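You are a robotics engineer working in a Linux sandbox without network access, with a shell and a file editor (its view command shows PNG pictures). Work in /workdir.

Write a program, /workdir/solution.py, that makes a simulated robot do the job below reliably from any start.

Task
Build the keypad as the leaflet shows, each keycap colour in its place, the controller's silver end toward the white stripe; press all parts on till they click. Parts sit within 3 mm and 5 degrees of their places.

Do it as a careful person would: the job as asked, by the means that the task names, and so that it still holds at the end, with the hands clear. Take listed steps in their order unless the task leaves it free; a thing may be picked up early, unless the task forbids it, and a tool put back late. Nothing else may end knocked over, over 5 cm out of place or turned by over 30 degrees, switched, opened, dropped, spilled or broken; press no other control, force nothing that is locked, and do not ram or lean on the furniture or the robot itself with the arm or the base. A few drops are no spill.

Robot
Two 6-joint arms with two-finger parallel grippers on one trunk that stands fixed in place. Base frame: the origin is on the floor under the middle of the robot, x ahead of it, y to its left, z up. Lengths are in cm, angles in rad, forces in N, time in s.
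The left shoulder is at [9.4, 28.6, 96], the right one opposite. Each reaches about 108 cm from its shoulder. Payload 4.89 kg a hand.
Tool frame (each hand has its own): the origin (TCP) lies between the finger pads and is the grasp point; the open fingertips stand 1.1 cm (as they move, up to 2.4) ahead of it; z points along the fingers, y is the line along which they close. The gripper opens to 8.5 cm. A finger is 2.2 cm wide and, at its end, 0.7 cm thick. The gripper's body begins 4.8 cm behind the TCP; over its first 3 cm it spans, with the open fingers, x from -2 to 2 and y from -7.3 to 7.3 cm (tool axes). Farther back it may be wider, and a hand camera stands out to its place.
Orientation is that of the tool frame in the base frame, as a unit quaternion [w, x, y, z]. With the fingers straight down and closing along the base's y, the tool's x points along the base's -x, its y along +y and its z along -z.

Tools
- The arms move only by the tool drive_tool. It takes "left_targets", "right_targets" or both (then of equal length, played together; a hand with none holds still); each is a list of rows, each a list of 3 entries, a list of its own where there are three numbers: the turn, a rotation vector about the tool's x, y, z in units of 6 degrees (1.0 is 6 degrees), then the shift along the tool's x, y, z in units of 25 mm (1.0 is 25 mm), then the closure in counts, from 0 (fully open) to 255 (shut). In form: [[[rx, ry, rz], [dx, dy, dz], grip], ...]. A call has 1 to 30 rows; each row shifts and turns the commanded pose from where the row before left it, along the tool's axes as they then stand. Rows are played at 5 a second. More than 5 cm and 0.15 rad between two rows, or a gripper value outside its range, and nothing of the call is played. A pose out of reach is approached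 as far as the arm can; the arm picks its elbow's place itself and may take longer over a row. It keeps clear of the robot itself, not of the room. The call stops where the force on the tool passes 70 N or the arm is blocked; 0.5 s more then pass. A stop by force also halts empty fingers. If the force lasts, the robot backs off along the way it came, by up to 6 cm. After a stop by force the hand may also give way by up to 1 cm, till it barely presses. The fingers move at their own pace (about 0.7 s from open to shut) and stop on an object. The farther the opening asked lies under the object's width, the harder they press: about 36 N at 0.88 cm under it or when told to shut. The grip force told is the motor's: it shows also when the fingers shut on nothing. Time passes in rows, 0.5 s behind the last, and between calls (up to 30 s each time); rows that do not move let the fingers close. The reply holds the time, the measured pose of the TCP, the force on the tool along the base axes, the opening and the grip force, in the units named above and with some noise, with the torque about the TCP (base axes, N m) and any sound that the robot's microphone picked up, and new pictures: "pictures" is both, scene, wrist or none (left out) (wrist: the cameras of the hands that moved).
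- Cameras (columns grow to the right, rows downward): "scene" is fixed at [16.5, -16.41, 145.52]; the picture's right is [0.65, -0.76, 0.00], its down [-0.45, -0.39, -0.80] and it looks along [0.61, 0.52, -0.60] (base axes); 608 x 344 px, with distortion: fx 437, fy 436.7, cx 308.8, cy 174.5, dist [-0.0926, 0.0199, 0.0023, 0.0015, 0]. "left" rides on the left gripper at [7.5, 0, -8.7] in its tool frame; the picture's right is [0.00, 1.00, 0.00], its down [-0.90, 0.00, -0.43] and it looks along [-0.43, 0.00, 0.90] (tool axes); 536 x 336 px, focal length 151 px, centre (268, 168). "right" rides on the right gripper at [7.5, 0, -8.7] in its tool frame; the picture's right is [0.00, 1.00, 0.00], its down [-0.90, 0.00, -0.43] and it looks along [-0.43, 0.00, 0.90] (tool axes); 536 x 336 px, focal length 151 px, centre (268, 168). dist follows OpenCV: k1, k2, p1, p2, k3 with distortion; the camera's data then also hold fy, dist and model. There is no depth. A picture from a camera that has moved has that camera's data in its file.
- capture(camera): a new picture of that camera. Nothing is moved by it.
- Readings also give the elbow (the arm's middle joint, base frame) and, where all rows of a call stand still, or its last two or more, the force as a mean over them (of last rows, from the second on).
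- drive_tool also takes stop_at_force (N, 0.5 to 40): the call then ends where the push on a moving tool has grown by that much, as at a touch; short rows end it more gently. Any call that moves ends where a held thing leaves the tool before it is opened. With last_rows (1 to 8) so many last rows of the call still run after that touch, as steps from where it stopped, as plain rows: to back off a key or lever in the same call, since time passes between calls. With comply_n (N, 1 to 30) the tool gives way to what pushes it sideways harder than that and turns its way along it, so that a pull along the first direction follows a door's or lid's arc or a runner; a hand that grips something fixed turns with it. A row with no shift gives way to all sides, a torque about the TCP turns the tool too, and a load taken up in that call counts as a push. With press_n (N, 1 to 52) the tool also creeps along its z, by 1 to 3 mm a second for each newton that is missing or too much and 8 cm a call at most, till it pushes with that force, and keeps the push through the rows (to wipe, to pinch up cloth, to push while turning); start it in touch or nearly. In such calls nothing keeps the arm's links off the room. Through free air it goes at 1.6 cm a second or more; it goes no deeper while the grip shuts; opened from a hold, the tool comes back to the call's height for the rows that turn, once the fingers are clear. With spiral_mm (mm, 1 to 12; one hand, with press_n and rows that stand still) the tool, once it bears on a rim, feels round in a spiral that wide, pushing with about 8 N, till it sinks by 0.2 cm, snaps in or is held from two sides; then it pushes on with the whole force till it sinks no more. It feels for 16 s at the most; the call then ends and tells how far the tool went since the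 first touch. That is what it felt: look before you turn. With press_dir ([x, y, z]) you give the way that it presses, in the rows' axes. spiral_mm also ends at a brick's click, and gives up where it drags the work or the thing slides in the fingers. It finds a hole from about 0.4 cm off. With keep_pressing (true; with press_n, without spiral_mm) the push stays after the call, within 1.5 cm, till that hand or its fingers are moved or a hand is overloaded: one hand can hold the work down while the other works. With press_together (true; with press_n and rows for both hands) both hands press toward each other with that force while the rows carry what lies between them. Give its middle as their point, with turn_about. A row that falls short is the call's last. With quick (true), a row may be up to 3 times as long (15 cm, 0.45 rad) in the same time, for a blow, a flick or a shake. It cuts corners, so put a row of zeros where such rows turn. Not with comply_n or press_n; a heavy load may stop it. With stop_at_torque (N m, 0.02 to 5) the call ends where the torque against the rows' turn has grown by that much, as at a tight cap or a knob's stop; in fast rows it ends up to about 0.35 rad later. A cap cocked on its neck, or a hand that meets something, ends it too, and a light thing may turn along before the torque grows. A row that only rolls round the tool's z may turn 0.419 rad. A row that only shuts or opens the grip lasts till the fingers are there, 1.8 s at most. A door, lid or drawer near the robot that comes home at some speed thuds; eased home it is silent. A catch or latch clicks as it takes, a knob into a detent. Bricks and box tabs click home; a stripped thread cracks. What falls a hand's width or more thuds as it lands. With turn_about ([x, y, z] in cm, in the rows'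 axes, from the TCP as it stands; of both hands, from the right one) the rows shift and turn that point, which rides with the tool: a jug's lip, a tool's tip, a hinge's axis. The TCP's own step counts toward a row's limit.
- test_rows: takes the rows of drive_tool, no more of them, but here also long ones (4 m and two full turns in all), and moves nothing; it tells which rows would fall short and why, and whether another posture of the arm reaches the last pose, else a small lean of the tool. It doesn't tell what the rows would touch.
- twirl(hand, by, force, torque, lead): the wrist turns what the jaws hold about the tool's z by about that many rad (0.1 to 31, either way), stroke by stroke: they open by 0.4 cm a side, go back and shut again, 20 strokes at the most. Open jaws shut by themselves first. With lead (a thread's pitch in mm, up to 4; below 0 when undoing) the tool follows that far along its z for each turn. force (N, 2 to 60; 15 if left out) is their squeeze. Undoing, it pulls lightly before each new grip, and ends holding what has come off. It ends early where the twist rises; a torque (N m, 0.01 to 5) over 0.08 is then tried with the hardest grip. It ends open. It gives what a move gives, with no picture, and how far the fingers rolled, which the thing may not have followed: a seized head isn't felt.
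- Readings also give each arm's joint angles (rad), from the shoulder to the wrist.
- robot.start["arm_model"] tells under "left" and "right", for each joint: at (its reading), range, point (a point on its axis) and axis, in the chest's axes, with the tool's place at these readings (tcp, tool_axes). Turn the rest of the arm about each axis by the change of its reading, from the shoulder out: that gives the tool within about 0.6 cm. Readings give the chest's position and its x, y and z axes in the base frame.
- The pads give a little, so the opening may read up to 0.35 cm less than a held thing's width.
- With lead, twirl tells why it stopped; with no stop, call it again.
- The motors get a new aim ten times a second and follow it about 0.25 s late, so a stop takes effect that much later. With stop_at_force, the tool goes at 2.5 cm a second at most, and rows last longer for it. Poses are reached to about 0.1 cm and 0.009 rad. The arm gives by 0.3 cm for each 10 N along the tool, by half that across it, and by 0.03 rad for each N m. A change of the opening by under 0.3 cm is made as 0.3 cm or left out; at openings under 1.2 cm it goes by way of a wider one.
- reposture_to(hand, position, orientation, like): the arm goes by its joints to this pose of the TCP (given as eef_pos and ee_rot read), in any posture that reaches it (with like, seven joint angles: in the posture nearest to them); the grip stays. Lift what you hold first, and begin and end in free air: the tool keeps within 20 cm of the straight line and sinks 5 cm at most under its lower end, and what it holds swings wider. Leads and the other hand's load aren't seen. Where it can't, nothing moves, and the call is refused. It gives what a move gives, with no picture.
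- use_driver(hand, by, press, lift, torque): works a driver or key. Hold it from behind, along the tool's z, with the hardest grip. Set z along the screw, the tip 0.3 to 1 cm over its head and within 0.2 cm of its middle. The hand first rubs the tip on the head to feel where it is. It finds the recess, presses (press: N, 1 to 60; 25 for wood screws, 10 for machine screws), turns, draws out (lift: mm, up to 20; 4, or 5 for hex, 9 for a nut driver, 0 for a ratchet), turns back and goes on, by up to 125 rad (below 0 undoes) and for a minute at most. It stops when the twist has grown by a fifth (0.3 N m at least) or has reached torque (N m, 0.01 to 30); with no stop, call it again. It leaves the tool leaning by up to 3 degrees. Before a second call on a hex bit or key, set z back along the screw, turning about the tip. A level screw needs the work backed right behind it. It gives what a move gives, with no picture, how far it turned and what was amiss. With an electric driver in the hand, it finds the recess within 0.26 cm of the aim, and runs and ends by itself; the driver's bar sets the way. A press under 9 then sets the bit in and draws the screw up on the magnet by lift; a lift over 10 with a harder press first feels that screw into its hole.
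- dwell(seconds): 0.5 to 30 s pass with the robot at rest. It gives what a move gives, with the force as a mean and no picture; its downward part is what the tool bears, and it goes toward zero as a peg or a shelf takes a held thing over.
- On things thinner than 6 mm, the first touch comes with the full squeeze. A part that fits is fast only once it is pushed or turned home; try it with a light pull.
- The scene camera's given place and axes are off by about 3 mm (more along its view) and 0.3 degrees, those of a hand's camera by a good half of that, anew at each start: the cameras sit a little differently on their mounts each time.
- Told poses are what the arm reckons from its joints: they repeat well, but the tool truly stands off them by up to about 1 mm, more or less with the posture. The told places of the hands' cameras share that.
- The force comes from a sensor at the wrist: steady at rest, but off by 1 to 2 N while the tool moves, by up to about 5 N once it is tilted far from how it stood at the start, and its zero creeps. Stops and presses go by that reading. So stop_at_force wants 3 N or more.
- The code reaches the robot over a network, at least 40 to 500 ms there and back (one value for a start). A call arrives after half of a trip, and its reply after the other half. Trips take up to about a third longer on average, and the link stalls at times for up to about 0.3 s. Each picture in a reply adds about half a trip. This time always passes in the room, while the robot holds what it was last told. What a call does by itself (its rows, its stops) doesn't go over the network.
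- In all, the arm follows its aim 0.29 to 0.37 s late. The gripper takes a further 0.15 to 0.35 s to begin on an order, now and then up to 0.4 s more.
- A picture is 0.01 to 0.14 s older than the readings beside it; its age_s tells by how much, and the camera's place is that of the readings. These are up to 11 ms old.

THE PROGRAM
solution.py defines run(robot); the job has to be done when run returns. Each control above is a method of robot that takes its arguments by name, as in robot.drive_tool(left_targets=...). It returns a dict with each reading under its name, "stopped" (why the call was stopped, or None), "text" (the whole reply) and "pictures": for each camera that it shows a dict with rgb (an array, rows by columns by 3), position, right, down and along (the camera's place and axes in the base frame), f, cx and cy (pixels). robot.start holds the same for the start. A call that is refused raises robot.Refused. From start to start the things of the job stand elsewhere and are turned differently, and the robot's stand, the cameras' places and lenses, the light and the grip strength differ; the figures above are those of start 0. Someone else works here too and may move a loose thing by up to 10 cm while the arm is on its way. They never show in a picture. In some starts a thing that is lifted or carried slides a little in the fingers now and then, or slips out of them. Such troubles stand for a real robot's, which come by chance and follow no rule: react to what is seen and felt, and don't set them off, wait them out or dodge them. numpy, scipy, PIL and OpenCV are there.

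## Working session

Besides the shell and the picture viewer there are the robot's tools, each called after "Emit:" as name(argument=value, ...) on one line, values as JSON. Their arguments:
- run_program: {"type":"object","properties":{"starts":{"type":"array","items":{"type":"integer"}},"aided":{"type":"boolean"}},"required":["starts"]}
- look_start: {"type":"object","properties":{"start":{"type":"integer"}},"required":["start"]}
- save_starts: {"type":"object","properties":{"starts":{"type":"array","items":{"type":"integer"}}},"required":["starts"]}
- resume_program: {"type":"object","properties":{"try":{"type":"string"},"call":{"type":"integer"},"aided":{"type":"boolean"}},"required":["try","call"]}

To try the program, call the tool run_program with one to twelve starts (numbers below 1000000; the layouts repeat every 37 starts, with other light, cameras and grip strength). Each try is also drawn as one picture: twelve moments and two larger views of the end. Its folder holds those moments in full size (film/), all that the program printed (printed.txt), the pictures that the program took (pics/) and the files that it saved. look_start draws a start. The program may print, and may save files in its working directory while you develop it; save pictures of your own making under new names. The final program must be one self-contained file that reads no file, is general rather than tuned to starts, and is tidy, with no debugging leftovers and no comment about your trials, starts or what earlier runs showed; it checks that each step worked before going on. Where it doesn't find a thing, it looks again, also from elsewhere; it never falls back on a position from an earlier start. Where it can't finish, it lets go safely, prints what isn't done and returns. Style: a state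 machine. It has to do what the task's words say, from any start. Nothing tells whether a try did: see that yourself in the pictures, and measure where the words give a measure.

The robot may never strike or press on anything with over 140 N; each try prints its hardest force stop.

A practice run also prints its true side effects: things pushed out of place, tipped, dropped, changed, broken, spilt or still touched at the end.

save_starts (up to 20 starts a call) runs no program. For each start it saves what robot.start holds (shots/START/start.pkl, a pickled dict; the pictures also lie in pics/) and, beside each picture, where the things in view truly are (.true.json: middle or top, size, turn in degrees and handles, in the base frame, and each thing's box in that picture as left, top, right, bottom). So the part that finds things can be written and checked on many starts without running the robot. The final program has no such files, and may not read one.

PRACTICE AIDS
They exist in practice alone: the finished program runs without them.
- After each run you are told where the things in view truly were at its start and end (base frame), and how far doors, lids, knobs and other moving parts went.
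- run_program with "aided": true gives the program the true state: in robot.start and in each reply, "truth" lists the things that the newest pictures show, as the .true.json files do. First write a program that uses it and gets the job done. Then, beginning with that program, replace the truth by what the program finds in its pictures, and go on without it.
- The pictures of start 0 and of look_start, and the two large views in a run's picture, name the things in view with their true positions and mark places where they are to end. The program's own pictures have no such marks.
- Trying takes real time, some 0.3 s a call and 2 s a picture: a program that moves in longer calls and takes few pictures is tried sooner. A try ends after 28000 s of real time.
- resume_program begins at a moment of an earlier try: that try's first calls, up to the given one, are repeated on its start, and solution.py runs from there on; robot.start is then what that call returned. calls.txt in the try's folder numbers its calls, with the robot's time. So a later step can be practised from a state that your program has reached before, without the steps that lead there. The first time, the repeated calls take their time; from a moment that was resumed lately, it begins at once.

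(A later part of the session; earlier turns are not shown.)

View /workdir/v/a.png

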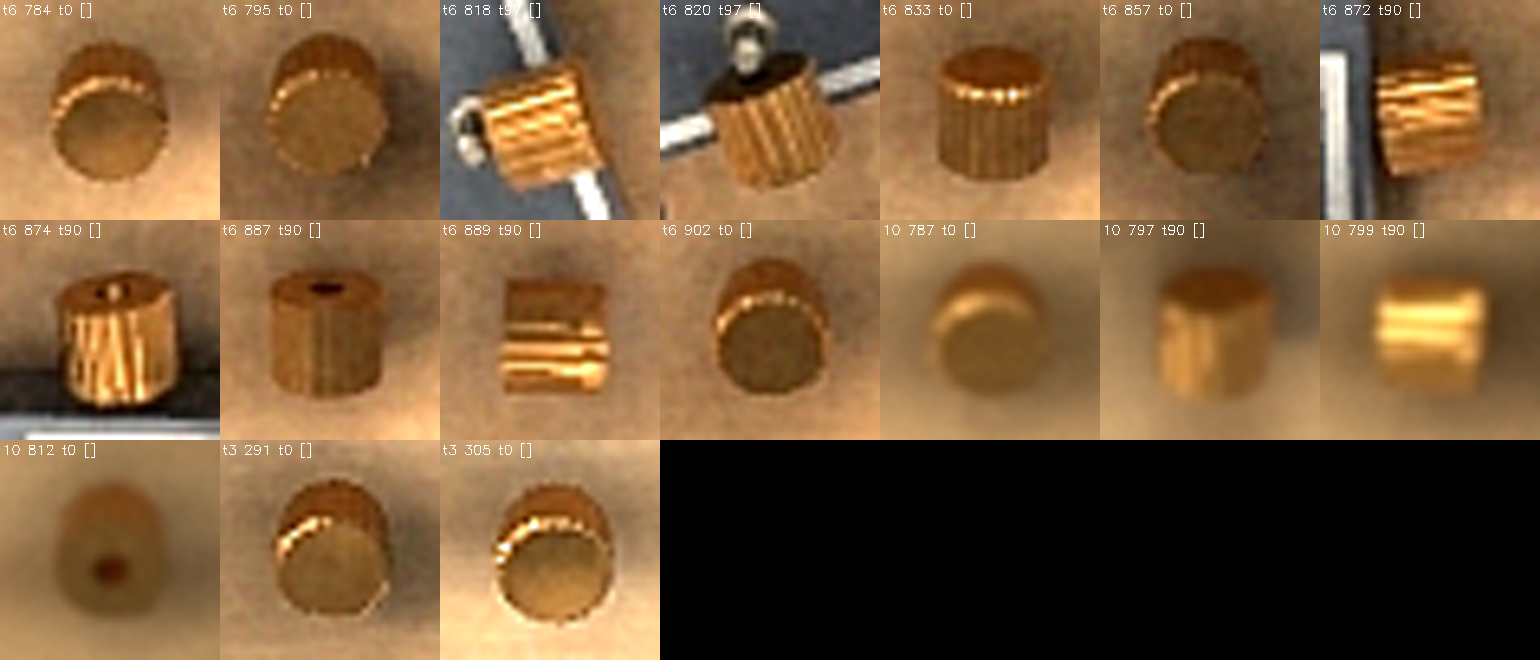

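```bash
cd /workdir && cat src/a_head.py src/b_kit.py src/c_view.py
```

```text
"""Builds the eight-key pad with the left arm, guided by the left hand's camera.

Lengths are in cm and angles in rad. A part's own frame has its origin under
the middle of the upright part; the case's x runs away from the white stripe.
"""
from collections import Counter
from dataclasses import dataclass, field, replace
from enum import Enum, auto
from functools import cached_property

import cv2
import numpy as np
from scipy.optimize import least_squares
from scipy.spatial.transform import Rotation

X, Y, Z = np.eye(3)
QUARTER = np.pi / 2


# ------------------------------------------------------------------ geometry

def turn(vector):
    return Rotation.from_rotvec(vector).as_matrix()


def wrap(angle, period=2 * np.pi):
    return (angle + period / 2) % period - period / 2


def heading(vector):
    return float(np.arctan2(vector[1], vector[0]))


def angle_between(a, b):
    return float(np.arccos(np.clip(a @ b, -1, 1)))


@dataclass(frozen=True)
class Pose:
    p: np.ndarray
    R: np.ndarray = field(default_factory=lambda: np.eye(3))

    def __matmul__(self, other):
        return Pose(self.p + self.R @ other.p, self.R @ other.R)

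    def __call__(self, points):
        return np.asarray(points, float) @ self.R.T + self.p

    def inverse(self):
        return Pose(-self.R.T @ self.p, self.R.T)

    def shifted(self, by):
        return Pose(self.p + by, self.R)

    @property
    def yaw(self):
        return heading(self.R[:, 0])


def flat_pose(x, y, z, yaw=0.0):
    return Pose(np.array([x, y, z], float), turn(yaw * Z))


def hand_axes(yaw, lean=0.0):
    """Fingers down. At yaw 0 the camera is on the robot's side; a lean over 0 lifts it."""
    return turn(yaw * Z) @ np.diag([-1.0, 1.0, -1.0]) @ turn(lean * Y)


def hand_yaw(R):
    return wrap(heading(R[:, 1]) - QUARTER)


def hand_lean(R):
    return float(np.arctan2(R[2, 0], -R[2, 2]))


def box_corners(xs, ys, zs):
    return np.array([(x, y, z) for x in xs for y in ys for z in zs], float)


# -------------------------------------------------------------------- the kit

# Colours as they look in a picture that is balanced so that lit wood is WOOD.
WOOD = np.array([145.0, 110.0, 76.0])
PAINT = {
    "red": (186, 55, 50), "orange": (226, 120, 37), "yellow": (224, 190, 43), "green": (55, 143, 67),
    "white": (214, 204, 188), "pink": (234, 135, 166), "purple": (103, 55, 149), "blue": (54, 93, 182),
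    "cream": (201, 186, 159), "stem": (100, 52, 33), "black": (30, 30, 31), "brass": (185, 125, 60),
    "board": (42, 72, 155), "silver": (190, 186, 180), "case": (78, 81, 84), "socket": (62, 100, 72),
    "teal": (64, 126, 124),
}


@dataclass(frozen=True)
class Solid:
    """A convex piece of a part: an outline at its foot joined to one at its top."""
    foot: np.ndarray
    top: np.ndarray
    colour: np.ndarray
    gloss: float = 0.0               # how much of the wood's colour its upright faces take on

    @cached_property
    def corners(self):
        return np.vstack([self.foot, self.top])

    @cached_property
    def faces(self):
        """Corner indices of the sides and of the two ends, anticlockwise from outside."""
        n = len(self.top)
        ring = np.arange(n)
        return np.c_[ring, (ring + 1) % n, n + (ring + 1) % n, n + ring], np.array([n + ring, ring[::-1]])


def block(z0, z1, half0, half1, paint, x=0.0, y=0.0, shade=1.0):
    signs = np.array([(1, 1), (-1, 1), (-1, -1), (1, -1)])
    foot, top = (np.c_[signs * half + (x, y), np.full(4, z)] for half, z in ((half0, z0), (half1, z1)))
    return Solid(foot, top, shade * np.array(PAINT[paint]))


def drum(z0, z1, radius0, radius1, paint, shade=1.0):
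    angles = np.arange(10) * np.pi / 5
    foot, top = (np.c_[r * np.cos(angles), r * np.sin(angles), np.full(10, z)] for r, z in ((radius0, z0), (radius1, z1)))
    return Solid(foot, top, shade * np.array(PAINT[paint]), gloss=1.0)


@dataclass(frozen=True, eq=False)
class Kind:
    name: str
    paints: tuple                    # the ones that catch the eye
    solids: tuple                    # from its foot up
    period: float                    # the smallest turn about its z after which it looks the same
    tilts: tuple                     # degrees by which it can lie tilted, beside upright
    grip_height: float               # of the fingertips over its foot
    seat: float                      # height of its foot over the case's, once it is home
    lead: float                      # how far over its seat it can first touch
    hand_yaw: float = 0.0            # how it is held, so that the fingers miss its neighbours on the case

    @cached_property
    def corners(self):
        return np.vstack([solid.corners for solid in self.solids])

    @cached_property
    def size(self):
        return np.ptp(self.corners, axis=0)

    @cached_property
    def middle(self):
        return self.size[2] / 2 * Z

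    @cached_property
    def radius(self):
        return float(np.linalg.norm(self.corners - self.middle, axis=1).max())

    @cached_property
    def rests(self):
        """The ways it can lie on something flat, upright first."""
        axes = (X, Y) if self.period > QUARTER else (X,)
        return [np.eye(3)] + [turn(np.radians(tilt) * axis) for axis in axes for tilt in self.tilts
                              if axis is X or tilt < 180]

    @cached_property
    def mounting_hand(self):
        """The tool's pose in the part's frame when it is pressed on."""
        return Pose((self.grip_height + TIP) * Z, hand_axes(self.hand_yaw))

    @cached_property
    def likenesses(self):
        """The turns about its z that leave it the same."""
        return [Pose(np.zeros(3), turn(angle * Z)) for angle in np.arange(0, 6.28, self.period or np.pi / 12)]

    def resting(self, x, y, floor, R):
        """Its pose when it lies on the floor with its middle over x, y."""
        return Pose(np.array([x, y, floor - (self.corners @ R[2]).min()]) - R @ self.middle * (1, 1, 0), R)


SWITCH = Kind("switch", ("cream", "stem"), (
    block(0.0, 0.3, 0.19, 0.19, "black"),
    block(0.3, 0.8, 0.6, 0.69, "black"),
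    block(0.8, 0.9, 0.78, 0.78, "cream"),
    block(0.9, 1.42, 0.75, 0.66, "cream"),
    block(1.42, 1.8, 0.31, 0.22, "stem"),
), QUARTER, (35, 72, 102, 140, 180), grip_height=0.99, seat=1.2, lead=0.8)
CAPS = {colour: Kind(f"{colour} keycap", (colour,), (
    block(-0.01, 0.0, 0.4, 0.4, colour, shade=0.4),
    block(0.0, 1.2, 0.89, 0.82, colour),
), QUARTER, (93, 180), grip_height=0.3, seat=2.68, lead=0.4)
    for colour in ("red", "orange", "yellow", "green", "white", "pink", "purple", "blue")}
CONTROLLER = Kind("controller", ("board", "silver"), (
    block(0.0, 0.62, (1.5, 0.12), (1.5, 0.12), "black", y=0.76),
    block(0.0, 0.62, (1.5, 0.12), (1.5, 0.12), "black", y=-0.76),
    block(0.62, 0.78, (1.69, 0.93), (1.69, 0.93), "board"),
    block(0.78, 0.88, 0.33, 0.33, "black", x=0.5),
    block(0.78, 1.2, (0.6, 0.65), (0.6, 0.65), "silver", x=-1.02),
), 4 * QUARTER, (90, -90, 180), grip_height=0.4, seat=2.25, lead=0.5)
SCREEN = Kind("screen", ("white",), (
    block(-0.01, 0.0, (2.2, 1.3), (2.2, 1.3), "white", shade=0.5),
    block(0.0, 1.9, (2.39, 1.49), (2.39, 1.49), "white"),
    block(1.9, 1.91, (1.87, 0.97), (1.87, 0.97), "black"),
), 2 * QUARTER, (90, 180), grip_height=0.7, seat=2.0, lead=1.5, hand_yaw=QUARTER)
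KNOB = Kind("knob", ("brass",), (
    drum(-0.01, 0.0, 0.4, 0.4, "brass", shade=0.3),
    drum(0.0, 1.7, 1.06, 1.03, "brass"),
), 0.0, (90, 180), grip_height=0.4, seat=2.25, lead=1.2)
KINDS = (SWITCH, *CAPS.values(), CONTROLLER, SCREEN, KNOB)

CASE_HALF = np.array([6.8, 5.4])
CASE_TOP = 2.0
HOLE_HALF = 0.7
HOLES = [(x, y) for y in (3.8, -3.8) for x in (-3.3, -1.1, 1.1, 3.3)]
SHAFTS = [(-5.0, 0.0), (5.0, 0.0)]
STRIPE_X, STRIPE_HALF = -6.32, (0.2, 3.45)
CASE_BODY = box_corners((-6.8, 6.8), (-5.4, 5.4), (0.0, CASE_TOP))
CASE_FACE = box_corners((-6.8, 6.8), (-5.4, 5.4), (CASE_TOP,))
STRIPE = box_corners((STRIPE_X - 0.2, STRIPE_X + 0.2), (-3.5, 3.5), (CASE_TOP,))
SCREWS = [box_corners((5.9 * x, 6.8 * x), (4.5 * y, 5.4 * y), (CASE_TOP,)) for x in (-1, 1) for y in (-1, 1)]
SOCKET_BOARD = box_corners((-2.0, 2.0), (-1.3, 1.3), (CASE_TOP,))
SOCKET = box_corners((-1.6, 1.6), (-0.9, 0.9), (CASE_TOP, 2.7))
SHAFT_BODIES = [box_corners((x - 0.4, x + 0.4), (y - 0.4, y + 0.4), (CASE_TOP, 3.4)) for x, y in SHAFTS]
TRAY_TOP = 1.4


@dataclass(frozen=True)
class Place:
    kind: Kind
    x: float
    y: float

    @property
    def pose(self):
        return flat_pose(self.x, self.y, self.kind.seat)

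    @property
    def corners(self):
        return self.pose(self.kind.corners)

    def shares_spot_with(self, other):
        return (self.x, self.y) == (other.x, other.y)

    def __str__(self):
        return f"{self.kind.name} at ({self.x:+.1f}, {self.y:+.1f})"


# The leaflet's steps, in its order.
LEAFLET = (
    *(Place(SWITCH, x, y) for x, y in HOLES),
    *(Place(cap, x, y) for cap, (x, y) in zip(CAPS.values(), HOLES)),
    Place(CONTROLLER, 0.0, 0.0),
    Place(SCREEN, 0.0, 0.0),
    *(Place(KNOB, x, y) for x, y in SHAFTS),
)

# The workplace.
BENCH = ((52, 112), (-6, 96))        # x and y ranges that are searched
USUAL_BENCH_Z = 74.0
WALL_Y = 93.0
LEAFLET_X, LEAFLET_SLANT = 96.0, 0.58        # the nearest that a leaflet's foot stands, and how it leans back


# ------------------------------------------------------------------- pictures

CAMERA_MOUNT = Pose(np.array([7.5, 0.0, -8.7]), turn(-0.445 * Y) @ turn(QUARTER * Z))
TIP = 2.42


def chroma(rgb):
    logs = np.log(np.maximum(rgb, 0) + 6.0)
    return logs[..., ::2] - logs[..., 1:2]


def disc(radius):
    return cv2.getStructuringElement(cv2.MORPH_ELLIPSE, (2 * int(radius) + 1,) * 2)


def grown(mask, radius):
    return cv2.dilate(mask.astype(np.uint8), disc(radius)) > 0


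def shrunk(mask, radius):
    return ~grown(~mask, radius)


def without_slivers(mask, radius):
    return grown(shrunk(mask, radius), radius)


def hull_of(mask):
    hull = np.zeros(mask.shape, np.uint8)
    if mask.any():
        cv2.fillConvexPoly(hull, cv2.convexHull(cv2.findNonZero(mask.astype(np.uint8))), 1)
    return hull > 0


class View:
    """A white-balanced picture from the hand's camera and the place it was taken from."""

    def __init__(self, picture, opening, mount_error):
        rgb = picture["rgb"].astype(np.float32)
        sharp = rgb @ np.float32((0.299, 0.587, 0.114))
        rgb += (cv2.GaussianBlur(sharp, (0, 0), 1.0) - sharp)[..., None]        # as soft as the camera's colours are
        woody = (np.linalg.norm(chroma(rgb) - chroma(WOOD), axis=2) < 0.25) & (rgb[..., 0] > 45)
        gain = np.ones(3, np.float32)
        if woody.sum() > 2000:
            wood = rgb[woody]
            gain = (WOOD / np.median(wood / wood[:, 1:2], axis=0) / np.median(wood[:, 1])).astype(np.float32)
        self.rgb, self.brightness = rgb * gain, sharp * gain[1]
        self.f = picture["f"]
        self.centre = np.array([picture["cx"], picture["cy"]]) - 0.5
        axes = np.array([picture["right"], picture["down"], picture["along"]]).T
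        self.told = Pose(np.array(picture["position"], float), Rotation.from_matrix(axes).as_matrix())
        self.tool = self.told @ CAMERA_MOUNT.inverse()
        self.opening = opening
        self.correct(mount_error)

    def correct(self, mount_error):
        self.camera = self.told @ Pose(mount_error[:3], turn(mount_error[3:]))

    def project(self, points):
        local = (points - self.camera.p) @ self.camera.R
        return self.centre + self.f * local[..., :2] / np.maximum(local[..., 2:], 0.5)

    def on_plane(self, pixels, z):
        flat = (np.asarray(pixels, float) - self.centre) / self.f
        rays = np.concatenate([flat, np.ones_like(flat[..., :1])], axis=-1) @ self.camera.R.T
        return self.camera.p + rays * (z - self.camera.p[2]) / np.minimum(rays[..., 2:], -0.05)

    def sample(self, image, points):
        """The image's values at a two-dimensional array of places; 0 outside of it."""
        pixels = self.project(points).astype(np.float32)
        return cv2.remap(image, pixels[..., 0], pixels[..., 1], cv2.INTER_LINEAR)

    def shows(self, mask, points):
        return self.sample(mask.astype(np.float32), points) > 0.5

    def covered_by(self, bodies, margin=0):
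        """Mask of the pixels that these convex bodies, each given by its corners, cover."""
        mask = np.zeros(self.rgb.shape[:2], np.uint8)
        for corners in bodies:
            hull = cv2.convexHull(np.clip(self.project(corners), -2000, 2000).astype(np.float32))
            cv2.fillConvexPoly(mask, np.round(hull * 16).astype(np.int32), 1, shift=4)
        return grown(mask, margin)

    @cached_property
    def own_hand(self):
        gap = self.opening / 2
        bodies = [box_corners((-2.2, 2.6), (-4.0, 4.0), (-7.5, -4.7))]
        for side in (-1, 1):
            pad = box_corners((-1.12, 1.12), (side * (gap - 0.03), side * (gap + 0.75)), (-1.5, TIP))
            back = box_corners((-0.8, 0.8), (side * gap, side * (gap + 1.5)), (-1.5, 0.6))
            link = box_corners((-1.3, 1.3), (side * (gap + 0.5), side * (gap + 2.9)), (-2.6, -1.7))
            root = box_corners((-1.6, 1.6), (side * 1.2, side * (5.6 + 0.3 * gap)), (-7.0, -5.4))
            inner = box_corners((-1.9, 1.9), (side * (gap - 0.05), side * (gap + 1.2)), (-2.8, -1.4))
            bodies += [pad, back, np.vstack([link, root]), np.vstack([inner, root])]
        return self.covered_by([self.tool(body) for body in bodies], margin=1)

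    @cached_property
    def chroma(self):
        return chroma(self.rgb)

    def coloured_like(self, colour, margin):
        return np.linalg.norm(self.chroma - chroma(np.float32(colour)), axis=2) < margin

    @cached_property
    def wood(self):
        return self.coloured_like(WOOD, 0.14)

    @cached_property
    def case_grey(self):
        return self.coloured_like(PAINT["case"], 0.13) & (self.rgb[..., 1] > 45) & (self.rgb[..., 1] < 150)

    @cached_property
    def card(self):
        return self.coloured_like(PAINT["teal"], 0.2)

    @cached_property
    def dull(self):
        """The pixels that have the colour of something a part can lie on, or are too dark to tell."""
        return self.wood | self.card | self.case_grey | (self.rgb.max(axis=2) < 66)

    @cached_property
    def light(self):
        """How bright the wood nearby is, as a share of its usual brightness."""
        wood = (self.wood & ~self.own_hand).astype(np.float32)
        lit, weight = (cv2.GaussianBlur(image, (0, 0), 6) + 0.01 for image in (wood * self.rgb[..., 1] / WOOD[1], wood))
        return (lit / weight).astype(np.float32)

    @cached_property
    def greyness(self):
        """Nought on wood, whether it is lit or in shade."""
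        return self.rgb[..., 2] - self.rgb[..., 0] * np.float32(WOOD[2] / WOOD[0])
```

```bash
cd /workdir && cat src/d_case.py src/e_parts.py
```

```text
# ----------------------------------------------------------- finding the case

CASE_AGREEMENT = 0.65


def rectangle_edges(centre, half, inset, length=1.1):
    """Short pieces of a rectangle's sides, each as (middle, outward normal, half its length)."""
    pieces = []
    for axis, normal in ((0, X), (0, -X), (1, Y), (1, -Y)):
        reach = half[1 - axis] - inset
        count = max(int(round(2 * reach / length)), 1)
        for i in range(count):
            along = (i + 0.5) / count * 2 * reach - reach
            pieces.append((centre + normal * half[axis] + np.cross(Z, normal) * along, normal, reach / count))
    return pieces


def case_edges(view, case, hidden, reach):
    """Finds the case's edges within reach (px) of where its pose puts them.

    Gives for each piece of edge that was seen its middle in the case's frame, its pixel,
    its normal in the picture and the axis of the case that it faces along; and for each
    of these two axes the number of pieces that were looked for.
    """
    outline = rectangle_edges(CASE_TOP * Z, CASE_HALF, 0.7)
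    holes = [piece for x, y in HOLES for piece in rectangle_edges(np.array([x, y, CASE_TOP]), (HOLE_HALF,) * 2, 0.25)]
    stripe = rectangle_edges(np.array([STRIPE_X, 0, CASE_TOP]), STRIPE_HALF, 0.1)
    steps = np.arange(-reach - 1.5, reach + 1.6, 0.5)
    found, looked_for = [], np.zeros(2)
    for pieces, image, sign in ((outline, view.greyness, -1), (holes, view.brightness, 1), (stripe, view.brightness, -1)):
        middle, normal, half = (np.array(column) for column in zip(*pieces))
        spread = np.cross(Z, normal)[:, None] * (half[:, None] * np.linspace(-0.8, 0.8, 5))[..., None]
        line = view.project(case(middle[:, None] + spread))
        across = (line[:, -1] - line[:, 0]) @ [[0, -1], [1, 0]]
        across /= np.linalg.norm(across, axis=1, keepdims=True) + 1e-9
        outward = view.project(case(middle + 0.1 * normal)) - line[:, 2]
        across *= np.sign((across * outward).sum(axis=1))[:, None]
        grid = (line[:, :, None] + across[:, None, None] * steps[:, None]).astype(np.float32)
        columns, rows = grid[..., 0].reshape(len(pieces), -1), grid[..., 1].reshape(len(pieces), -1)
        clear = cv2.remap((~hidden).astype(np.uint8), columns, rows, cv2.INTER_NEAREST).reshape(grid.shape[:3])
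        profile = cv2.remap(image, columns, rows, cv2.INTER_CUBIC).reshape(grid.shape[:3]).mean(axis=1)
        slope = sign * (profile[:, 4:] + profile[:, 3:-1] - profile[:, 1:-3] - profile[:, :-4]) / 2
        for i in np.flatnonzero(clear[:, :, np.abs(steps) <= 1].all(axis=(1, 2))):
            axis, k = int(normal[i, 1] != 0), int(np.argmax(slope[i]))
            looked_for[axis] += 1
            if 0 < k < slope.shape[1] - 1 and slope[i, k] > 3.5:
                before, peak, after = slope[i, k - 1:k + 2]
                offset = steps[k + 2] + 0.25 * (before - after) / (before - 2 * peak + after - 1e-9)
                found.append(np.r_[middle[i], line[i, 2] + across[i] * offset, across[i], axis])
    return np.reshape(found, (-1, 8)), looked_for


def edge_misfit(view, case, edges):
    return ((view.project(case(edges[:, :3])) - edges[:, 3:5]) * edges[:, 5:7]).sum(axis=1)


def agreement(misfit, edges, looked_for):
    """The share of edges that are where they should be, along the axis on which it is lower."""
    counts = np.bincount(edges[np.abs(misfit) < 0.8, 7].astype(int), minlength=2)
    return float((counts / np.maximum(looked_for, 4)).min()) if counts.sum() >= 12 else 0.0


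def refine_case(view, case, hidden, reaches=(5, 3, 2), free_height=False):
    """Fits the case's pose to its edges. Gives the pose and the share of edges that agree."""
    share, z = 0.0, case.p[2]

    def pose(values):
        return flat_pose(values[0], values[1], values[3] if free_height else z, values[2])

    for reach in reaches:
        edges, looked_for = case_edges(view, case, hidden, reach)
        if len(edges) < 10:
            return case, 0.0
        fit = least_squares(lambda values: edge_misfit(view, pose(values), edges),
                            [*case.p[:2], case.yaw, case.p[2]][:4 if free_height else 3],
                            loss="cauchy", f_scale=0.15 * reach, max_nfev=30)
        case, share = pose(fit.x), agreement(fit.fun, edges, looked_for)
    return case, share


def stripe_contrast(view, case, hidden):
    """How much brighter the stripe's place is than the top beside it; None if it is hidden."""
    ys = np.linspace(-3.0, 3.0, 13)
    places = case([[(x, y, CASE_TOP) for y in ys] for x in (STRIPE_X, STRIPE_X + 0.65)])
    clear = view.sample((~hidden).astype(np.float32), places).min(axis=0) > 0.9
    stripe, beside = view.sample(view.brightness, places)
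    return float(np.median((stripe / (beside + 1))[clear])) if clear.sum() >= 4 else None


def search_case(view, bench_z, hides, free_height=False):
    """Looks for the case anywhere in the view; None if it isn't there.

    hides(pose) gives the pixels in which a case with that pose would be hidden.
    """
    scale, size = 3.0, 59
    xs, ys = (np.arange(low, high, 1 / scale) for low, high in BENCH)
    grid = np.stack([*np.meshgrid(xs, ys), np.full((len(ys), len(xs)), bench_z + CASE_TOP)], axis=-1)
    top_view = view.sample((view.case_grey.astype(np.float32) - view.wood) * ~view.own_hand, grid)
    local = np.stack([*np.meshgrid(*[(np.arange(size) - size // 2) / scale] * 2), np.zeros((size, size))], axis=-1)
    yaws, scores = np.arange(0, np.pi, np.pi / 30), []
    for yaw in yaws:
        beyond = (np.abs(local @ turn(yaw * Z))[..., :2] - CASE_HALF).max(axis=2)
        pattern = np.select([beyond < -1.2, beyond < 0, beyond < 1.2], [0.4, 1.0, -1.0]).astype(np.float32)
        scores.append(cv2.filter2D(top_view, -1, pattern, borderType=cv2.BORDER_CONSTANT))
    scores = np.array(scores)
    for _ in range(5):
        k, row, column = np.unravel_index(np.argmax(scores), scores.shape)
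        scores[np.abs(wrap(yaws - yaws[k], np.pi)) < 0.15, max(row - 5, 0):row + 6, max(column - 5, 0):column + 6] = -np.inf
        for yaw in (yaws[k], yaws[k] + np.pi):
            guess = flat_pose(xs[column], ys[row], bench_z, yaw)
            case, share = refine_case(view, guess, hides(guess), (5, 3, 2, 2), free_height)
            if share > CASE_AGREEMENT and (stripe_contrast(view, case, hides(case)) or 0) > 1.25:
                return case
    return None


def calibrate(views, case):
    """Fits the camera's mounting error and the case's pose to views of the case from several sides.

    Gives the error, the pose, and the share of edges that agree in the worst view.
    """
    error, z, spread = np.zeros(6), case.p[2], np.repeat([0.25, 0.005], 3)
    for reach in (7, 4, 2, 2):
        for view in views:
            view.correct(error)
        seen = [case_edges(view, case, view.own_hand, reach) for view in views]

        def misfits(values):
            for view in views:
                view.correct(values[:6])
            pose = flat_pose(values[6], values[7], z, values[8])
            return [edge_misfit(view, pose, edges) for view, (edges, _) in zip(views, seen)]

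        fit = least_squares(lambda v: np.concatenate(misfits(v) + [0.3 * v[:6] / spread]),
                            np.r_[error, case.p[:2], case.yaw], loss="soft_l1", f_scale=0.15 * reach, x_scale="jac")
        error, case = fit.x[:6], flat_pose(fit.x[6], fit.x[7], z, fit.x[8])
    return error, case, min(agreement(misfit, *edges) for misfit, edges in zip(misfits(fit.x), seen))


@dataclass
class Keypad:
    """The case and what has been mounted on it."""
    pose: Pose
    mounted: list = field(default_factory=list)

    def hides(self, view, pose=None, extra=()):
        """The pixels taken by the hand, the mounted parts and these further bodies."""
        bodies = [(pose or self.pose)(place.corners) for place in self.mounted]
        return view.own_hand | view.covered_by([*bodies, *extra], margin=2)

    def own_pixels(self, view):
        """The pixels of the case's walls and features and of the mounted parts, but for what lies on them."""
        def outline(*bodies, margin=1):
            return view.covered_by([self.pose(body) for body in bodies], margin)

        walls = outline(CASE_BODY) & ~shrunk(outline(CASE_FACE, margin=0), 1)
        features = [(walls | outline(STRIPE, *SCREWS, *SHAFT_BODIES), [PAINT["cream"]]), (outline(SOCKET_BOARD), [PAINT["socket"]])]
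        for i, place in enumerate(self.mounted):
            above = [other.corners for other in self.mounted[i + 1:] if other.shares_spot_with(place)]
            features.append((outline(place.corners, margin=2) & ~shrunk(outline(*above, margin=0), 1),
                             [solid.colour for solid in place.kind.solids]))
        covered, explained = np.zeros_like(view.dull), view.dull.copy()
        for mask, colours in features:
            covered |= mask
            explained[mask] |= (np.linalg.norm(view.chroma[mask][:, None] - chroma(np.array(colours)), axis=2) < 0.35).any(axis=1)
        return covered & ~without_slivers(~explained, 2)

    def heights(self, points, margin=0.0):
        """How high over the bench the keypad stands under each point, or within the margin round it."""
        local, heights = self.pose.inverse()(points)[..., :2], 0.0
        for body in (CASE_BODY, SOCKET, *SHAFT_BODIES, *(place.corners for place in self.mounted)):
            low, high = body.min(axis=0), body.max(axis=0)
            heights = np.maximum(heights, high[2] * ((local > low[:2] - margin) & (local < high[:2] + margin)).all(axis=-1))
        return heights

    def follow(self, view, extra=()):
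        """Brings the pose up to date from this view. Says whether the case was seen."""
        pose, share = refine_case(view, self.pose, self.hides(view, extra=extra))
        if share < CASE_AGREEMENT:
            pose = search_case(view, self.pose.p[2], lambda guess: self.hides(view, guess, extra))
        if pose is not None:
            self.pose = pose
        return pose is not None


# ---------------------------------------------------------- finding the parts

BLUR = 1.35
COLOUR_NOISE = 5.0
LEAST_SHARE = 0.45


def coverage(polygons, pixels):
    """How much of each pixel each polygon covers. The polygons are convex, with an even number of corners."""
    edges = np.roll(polygons, -1, axis=1) - polygons
    inward = edges[..., ::-1] * np.float32((1, -1)) / (BLUR * np.linalg.norm(edges, axis=2, keepdims=True) + 1e-9)
    inside = np.tanh(inward @ pixels - (inward * polygons).sum(axis=2, keepdims=True))
    half = polygons.shape[1] // 2
    return np.maximum(inside[:, :half] + inside[:, half:], 0).prod(axis=1) / 2 ** half


def softened(misfit):
    """Shrinks large colour misfits, so that what the model doesn't hold has little say."""
    size = (misfit ** 2).sum(axis=1, keepdims=True) / 16 + 1e-9
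    return misfit * np.sqrt(np.log1p(size) / size)


class Patch:
    """The pixels round a spot, as their departure from the ground there.

    Shade on the ground counts little, and other plain things that reach into the patch are left out.
    """

    def __init__(self, view, spot, radius, hidden):
        self.view = view
        centre = view.project(spot)
        reach = np.linalg.norm(view.project(spot + radius * np.eye(3)) - centre, axis=1).max() + 3
        rows, columns = np.indices(hidden.shape)
        distance = np.hypot(columns - centre[0], rows - centre[1])
        used = (distance < reach) & ~hidden
        rim = used & (distance > reach - 3)
        wood_share = (rim & view.wood).sum() / max(rim.sum(), 10)
        self.in_the_open = wood_share > 0.85
        colours = view.rgb[rim & (view.wood if wood_share > 0.3 else view.dull)]
        ground = np.median(colours, axis=0) if len(colours) else np.float32(PAINT["case"])
        along = np.outer(ground, ground) / (ground @ ground + 1e-9)
        self.weights = (np.eye(3) - along) / COLOUR_NOISE + along / (COLOUR_NOISE + 0.15 * np.linalg.norm(ground))
        other = used & view.dull
        other[other] = np.linalg.norm((view.rgb[other] - ground) @ self.weights, axis=1) > 2.5
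        if wood_share > 0.3:
            labels = cv2.connectedComponents((other & ~view.wood).astype(np.uint8))[1]
            other = np.isin(labels, labels[rim & (labels > 0)])
        used &= ~grown(other, 1)
        self.usable = used.sum() > 0.4 * reach ** 2
        self.pixels = np.float32([columns[used], rows[used]])
        self.ground = ground @ self.weights
        self.seen = (view.rgb[used] - ground) @ self.weights
        self.light = float(view.light[used].mean()) if self.usable else 1.0
        self.unexplained = float((softened(self.seen) ** 2).sum()) + 1e-9

    def draw(self, kind, pose):
        """Each visible face's share of each pixel, and the colour it should have."""
        eye = pose.inverse()(self.view.camera.p)
        free = np.ones(self.pixels.shape[1], np.float32)
        shares, colours = [], []
        for solid in (kind.solids[::-1] if eye[2] > kind.middle[2] else kind.solids):
            corners = pose(solid.corners)
            outline = self.view.project(corners).astype(np.float32)
            covered = 0.0
            for faces in solid.faces:
                normals = np.cross(corners[faces[:, 1]] - corners[faces[:, 0]], corners[faces[:, 2]] - corners[faces[:, 1]])
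                normals /= np.linalg.norm(normals, axis=1, keepdims=True)
                visible = ((self.view.camera.p - corners[faces[:, 0]]) * normals).sum(axis=1) > 0
                share = coverage(outline[faces[visible]], self.pixels)
                covered = covered + share.sum(axis=0)
                shares.append(share * free)
                steep = 1 - normals[visible, 2:]
                colours.append(self.light * solid.colour * (1 - 0.3 * steep) * (WOOD / WOOD[1]) ** (solid.gloss * steep))
            free = free * np.maximum(1 - covered, 0)
        return np.vstack(shares), np.vstack(colours)

    def in_sight(self, kind, pose):
        """The share of the part's outline that falls on pixels of the patch."""
        outline = cv2.convexHull(self.view.project(pose(kind.corners)).astype(np.float32))
        return float(self.draw(kind, pose)[0].sum() / cv2.contourArea(outline))

    def misfit(self, kind, pose):
        """What is left of the patch after taking away the part, with each face as bright as fits best."""
        shares, colours = self.draw(kind, pose)
        colours = colours @ self.weights
        left = self.seen + np.outer(shares.sum(axis=0), self.ground) - shares.T @ colours
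        stiffness = np.diag(8 + 4 * shares.sum(axis=1))
        change = np.linalg.solve(shares @ shares.T * (colours @ colours.T) + stiffness, (shares @ left * colours).sum(axis=1))
        return softened(left - shares.T @ (np.clip(change, -0.55, 0.6)[:, None] * colours)).ravel()


@dataclass
class Sighting:
    kind: Kind
    pose: Pose
    cost: float = np.inf
    share: float = 0.0               # how much of what was seen there it explains
    in_the_open: bool = True         # with nothing but bare wood round it
    raised: bool = False             # not lying flat on the bench

    @property
    def middle(self):
        return self.pose(self.kind.middle)

    @property
    def corners(self):
        return self.pose(self.kind.corners)

    @property
    def floor(self):
        return self.corners[:, 2].min()

    @property
    def tilt(self):
        return angle_between(self.pose.R[:, 2], Z)


def fit_part(patches, kind, pose, rounds, free=False):
    """Slides and turns the part till it explains the patches best; if free, it also lifts and tilts it."""
    ways = np.eye(6) if free else np.eye(6)[[0, 1, 5]]

    def moved(pose, step):
        shift, spin = np.split(step @ ways, 2)
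        middle, spin = pose(kind.middle), turn(spin / kind.radius)
        return Pose(middle + spin @ (pose.p - middle) + shift, spin @ pose.R)

    def misfit(pose):
        return np.concatenate([patch.misfit(kind, pose) for patch in patches])

    left = misfit(pose)
    for _ in range(rounds):
        slopes = np.array([misfit(moved(pose, nudge)) - left for nudge in 0.02 * np.eye(len(ways))]) / 0.02
        stiffness = slopes @ slopes.T
        step = -np.linalg.solve(stiffness + (0.01 * stiffness[0, 0] + 1) * np.eye(len(slopes)), slopes @ left)
        tries = [moved(pose, step * min(stretch, 0.5 / (np.abs(step).max() + 1e-9))) for stretch in (1, 2.5)]
        lefts = [misfit(tried) for tried in tries]
        best = int(np.argmin([each @ each for each in lefts]))
        if lefts[best] @ lefts[best] >= left @ left:
            break
        pose, left = tries[best], lefts[best]
        if np.abs(step).max() < 0.004:
            break
    cost = float(left @ left)
    share = 1 - cost / sum(patch.unexplained for patch in patches)
    share *= min(max(patch.in_sight(kind, pose) for patch in patches) / 0.55, 1.0)
    return Sighting(kind, pose, cost, share, patches[0].in_the_open)


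def guesses(kind, spot, floor, rests):
    """Poses to start a fit from: each of these ways to lie, turned in steps."""
    for rest in rests:
        period = kind.period if abs(rest[2, 2]) > 0.99 else 4 * QUARTER
        for yaw in np.arange(0, max(period, 0.1), np.pi / 5):
            yield Sighting(kind, kind.resting(spot[0], spot[1], floor, turn(yaw * Z) @ rest))


def best_fit(patches, fits, free):
    for keep, rounds, used in ((None, 1, patches[:1]), (8, 2, patches), (3, 8, patches)):
        fits = sorted((fit_part(used, fit.kind, fit.pose, rounds, free and len(used) > 1) for fit in fits[:keep]),
                      key=lambda fit: fit.cost)
    return fits[0]


def identify(patches, spot, floor, kinds, enough=1.0, free=False):
    """The kind of part, and its pose, that explain the patches best.

    An upright part that explains more than the share `enough` ends the search.
    """
    upright = best_fit(patches, [fit for kind in kinds for fit in guesses(kind, spot, floor, kind.rests[:1])], free)
    if upright.share > enough:
        return upright
    lying = best_fit(patches, [fit for kind in kinds for fit in guesses(kind, spot, floor, kind.rests[1:])], free)
    return lying if 1.15 * lying.cost < upright.cost else upright
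```

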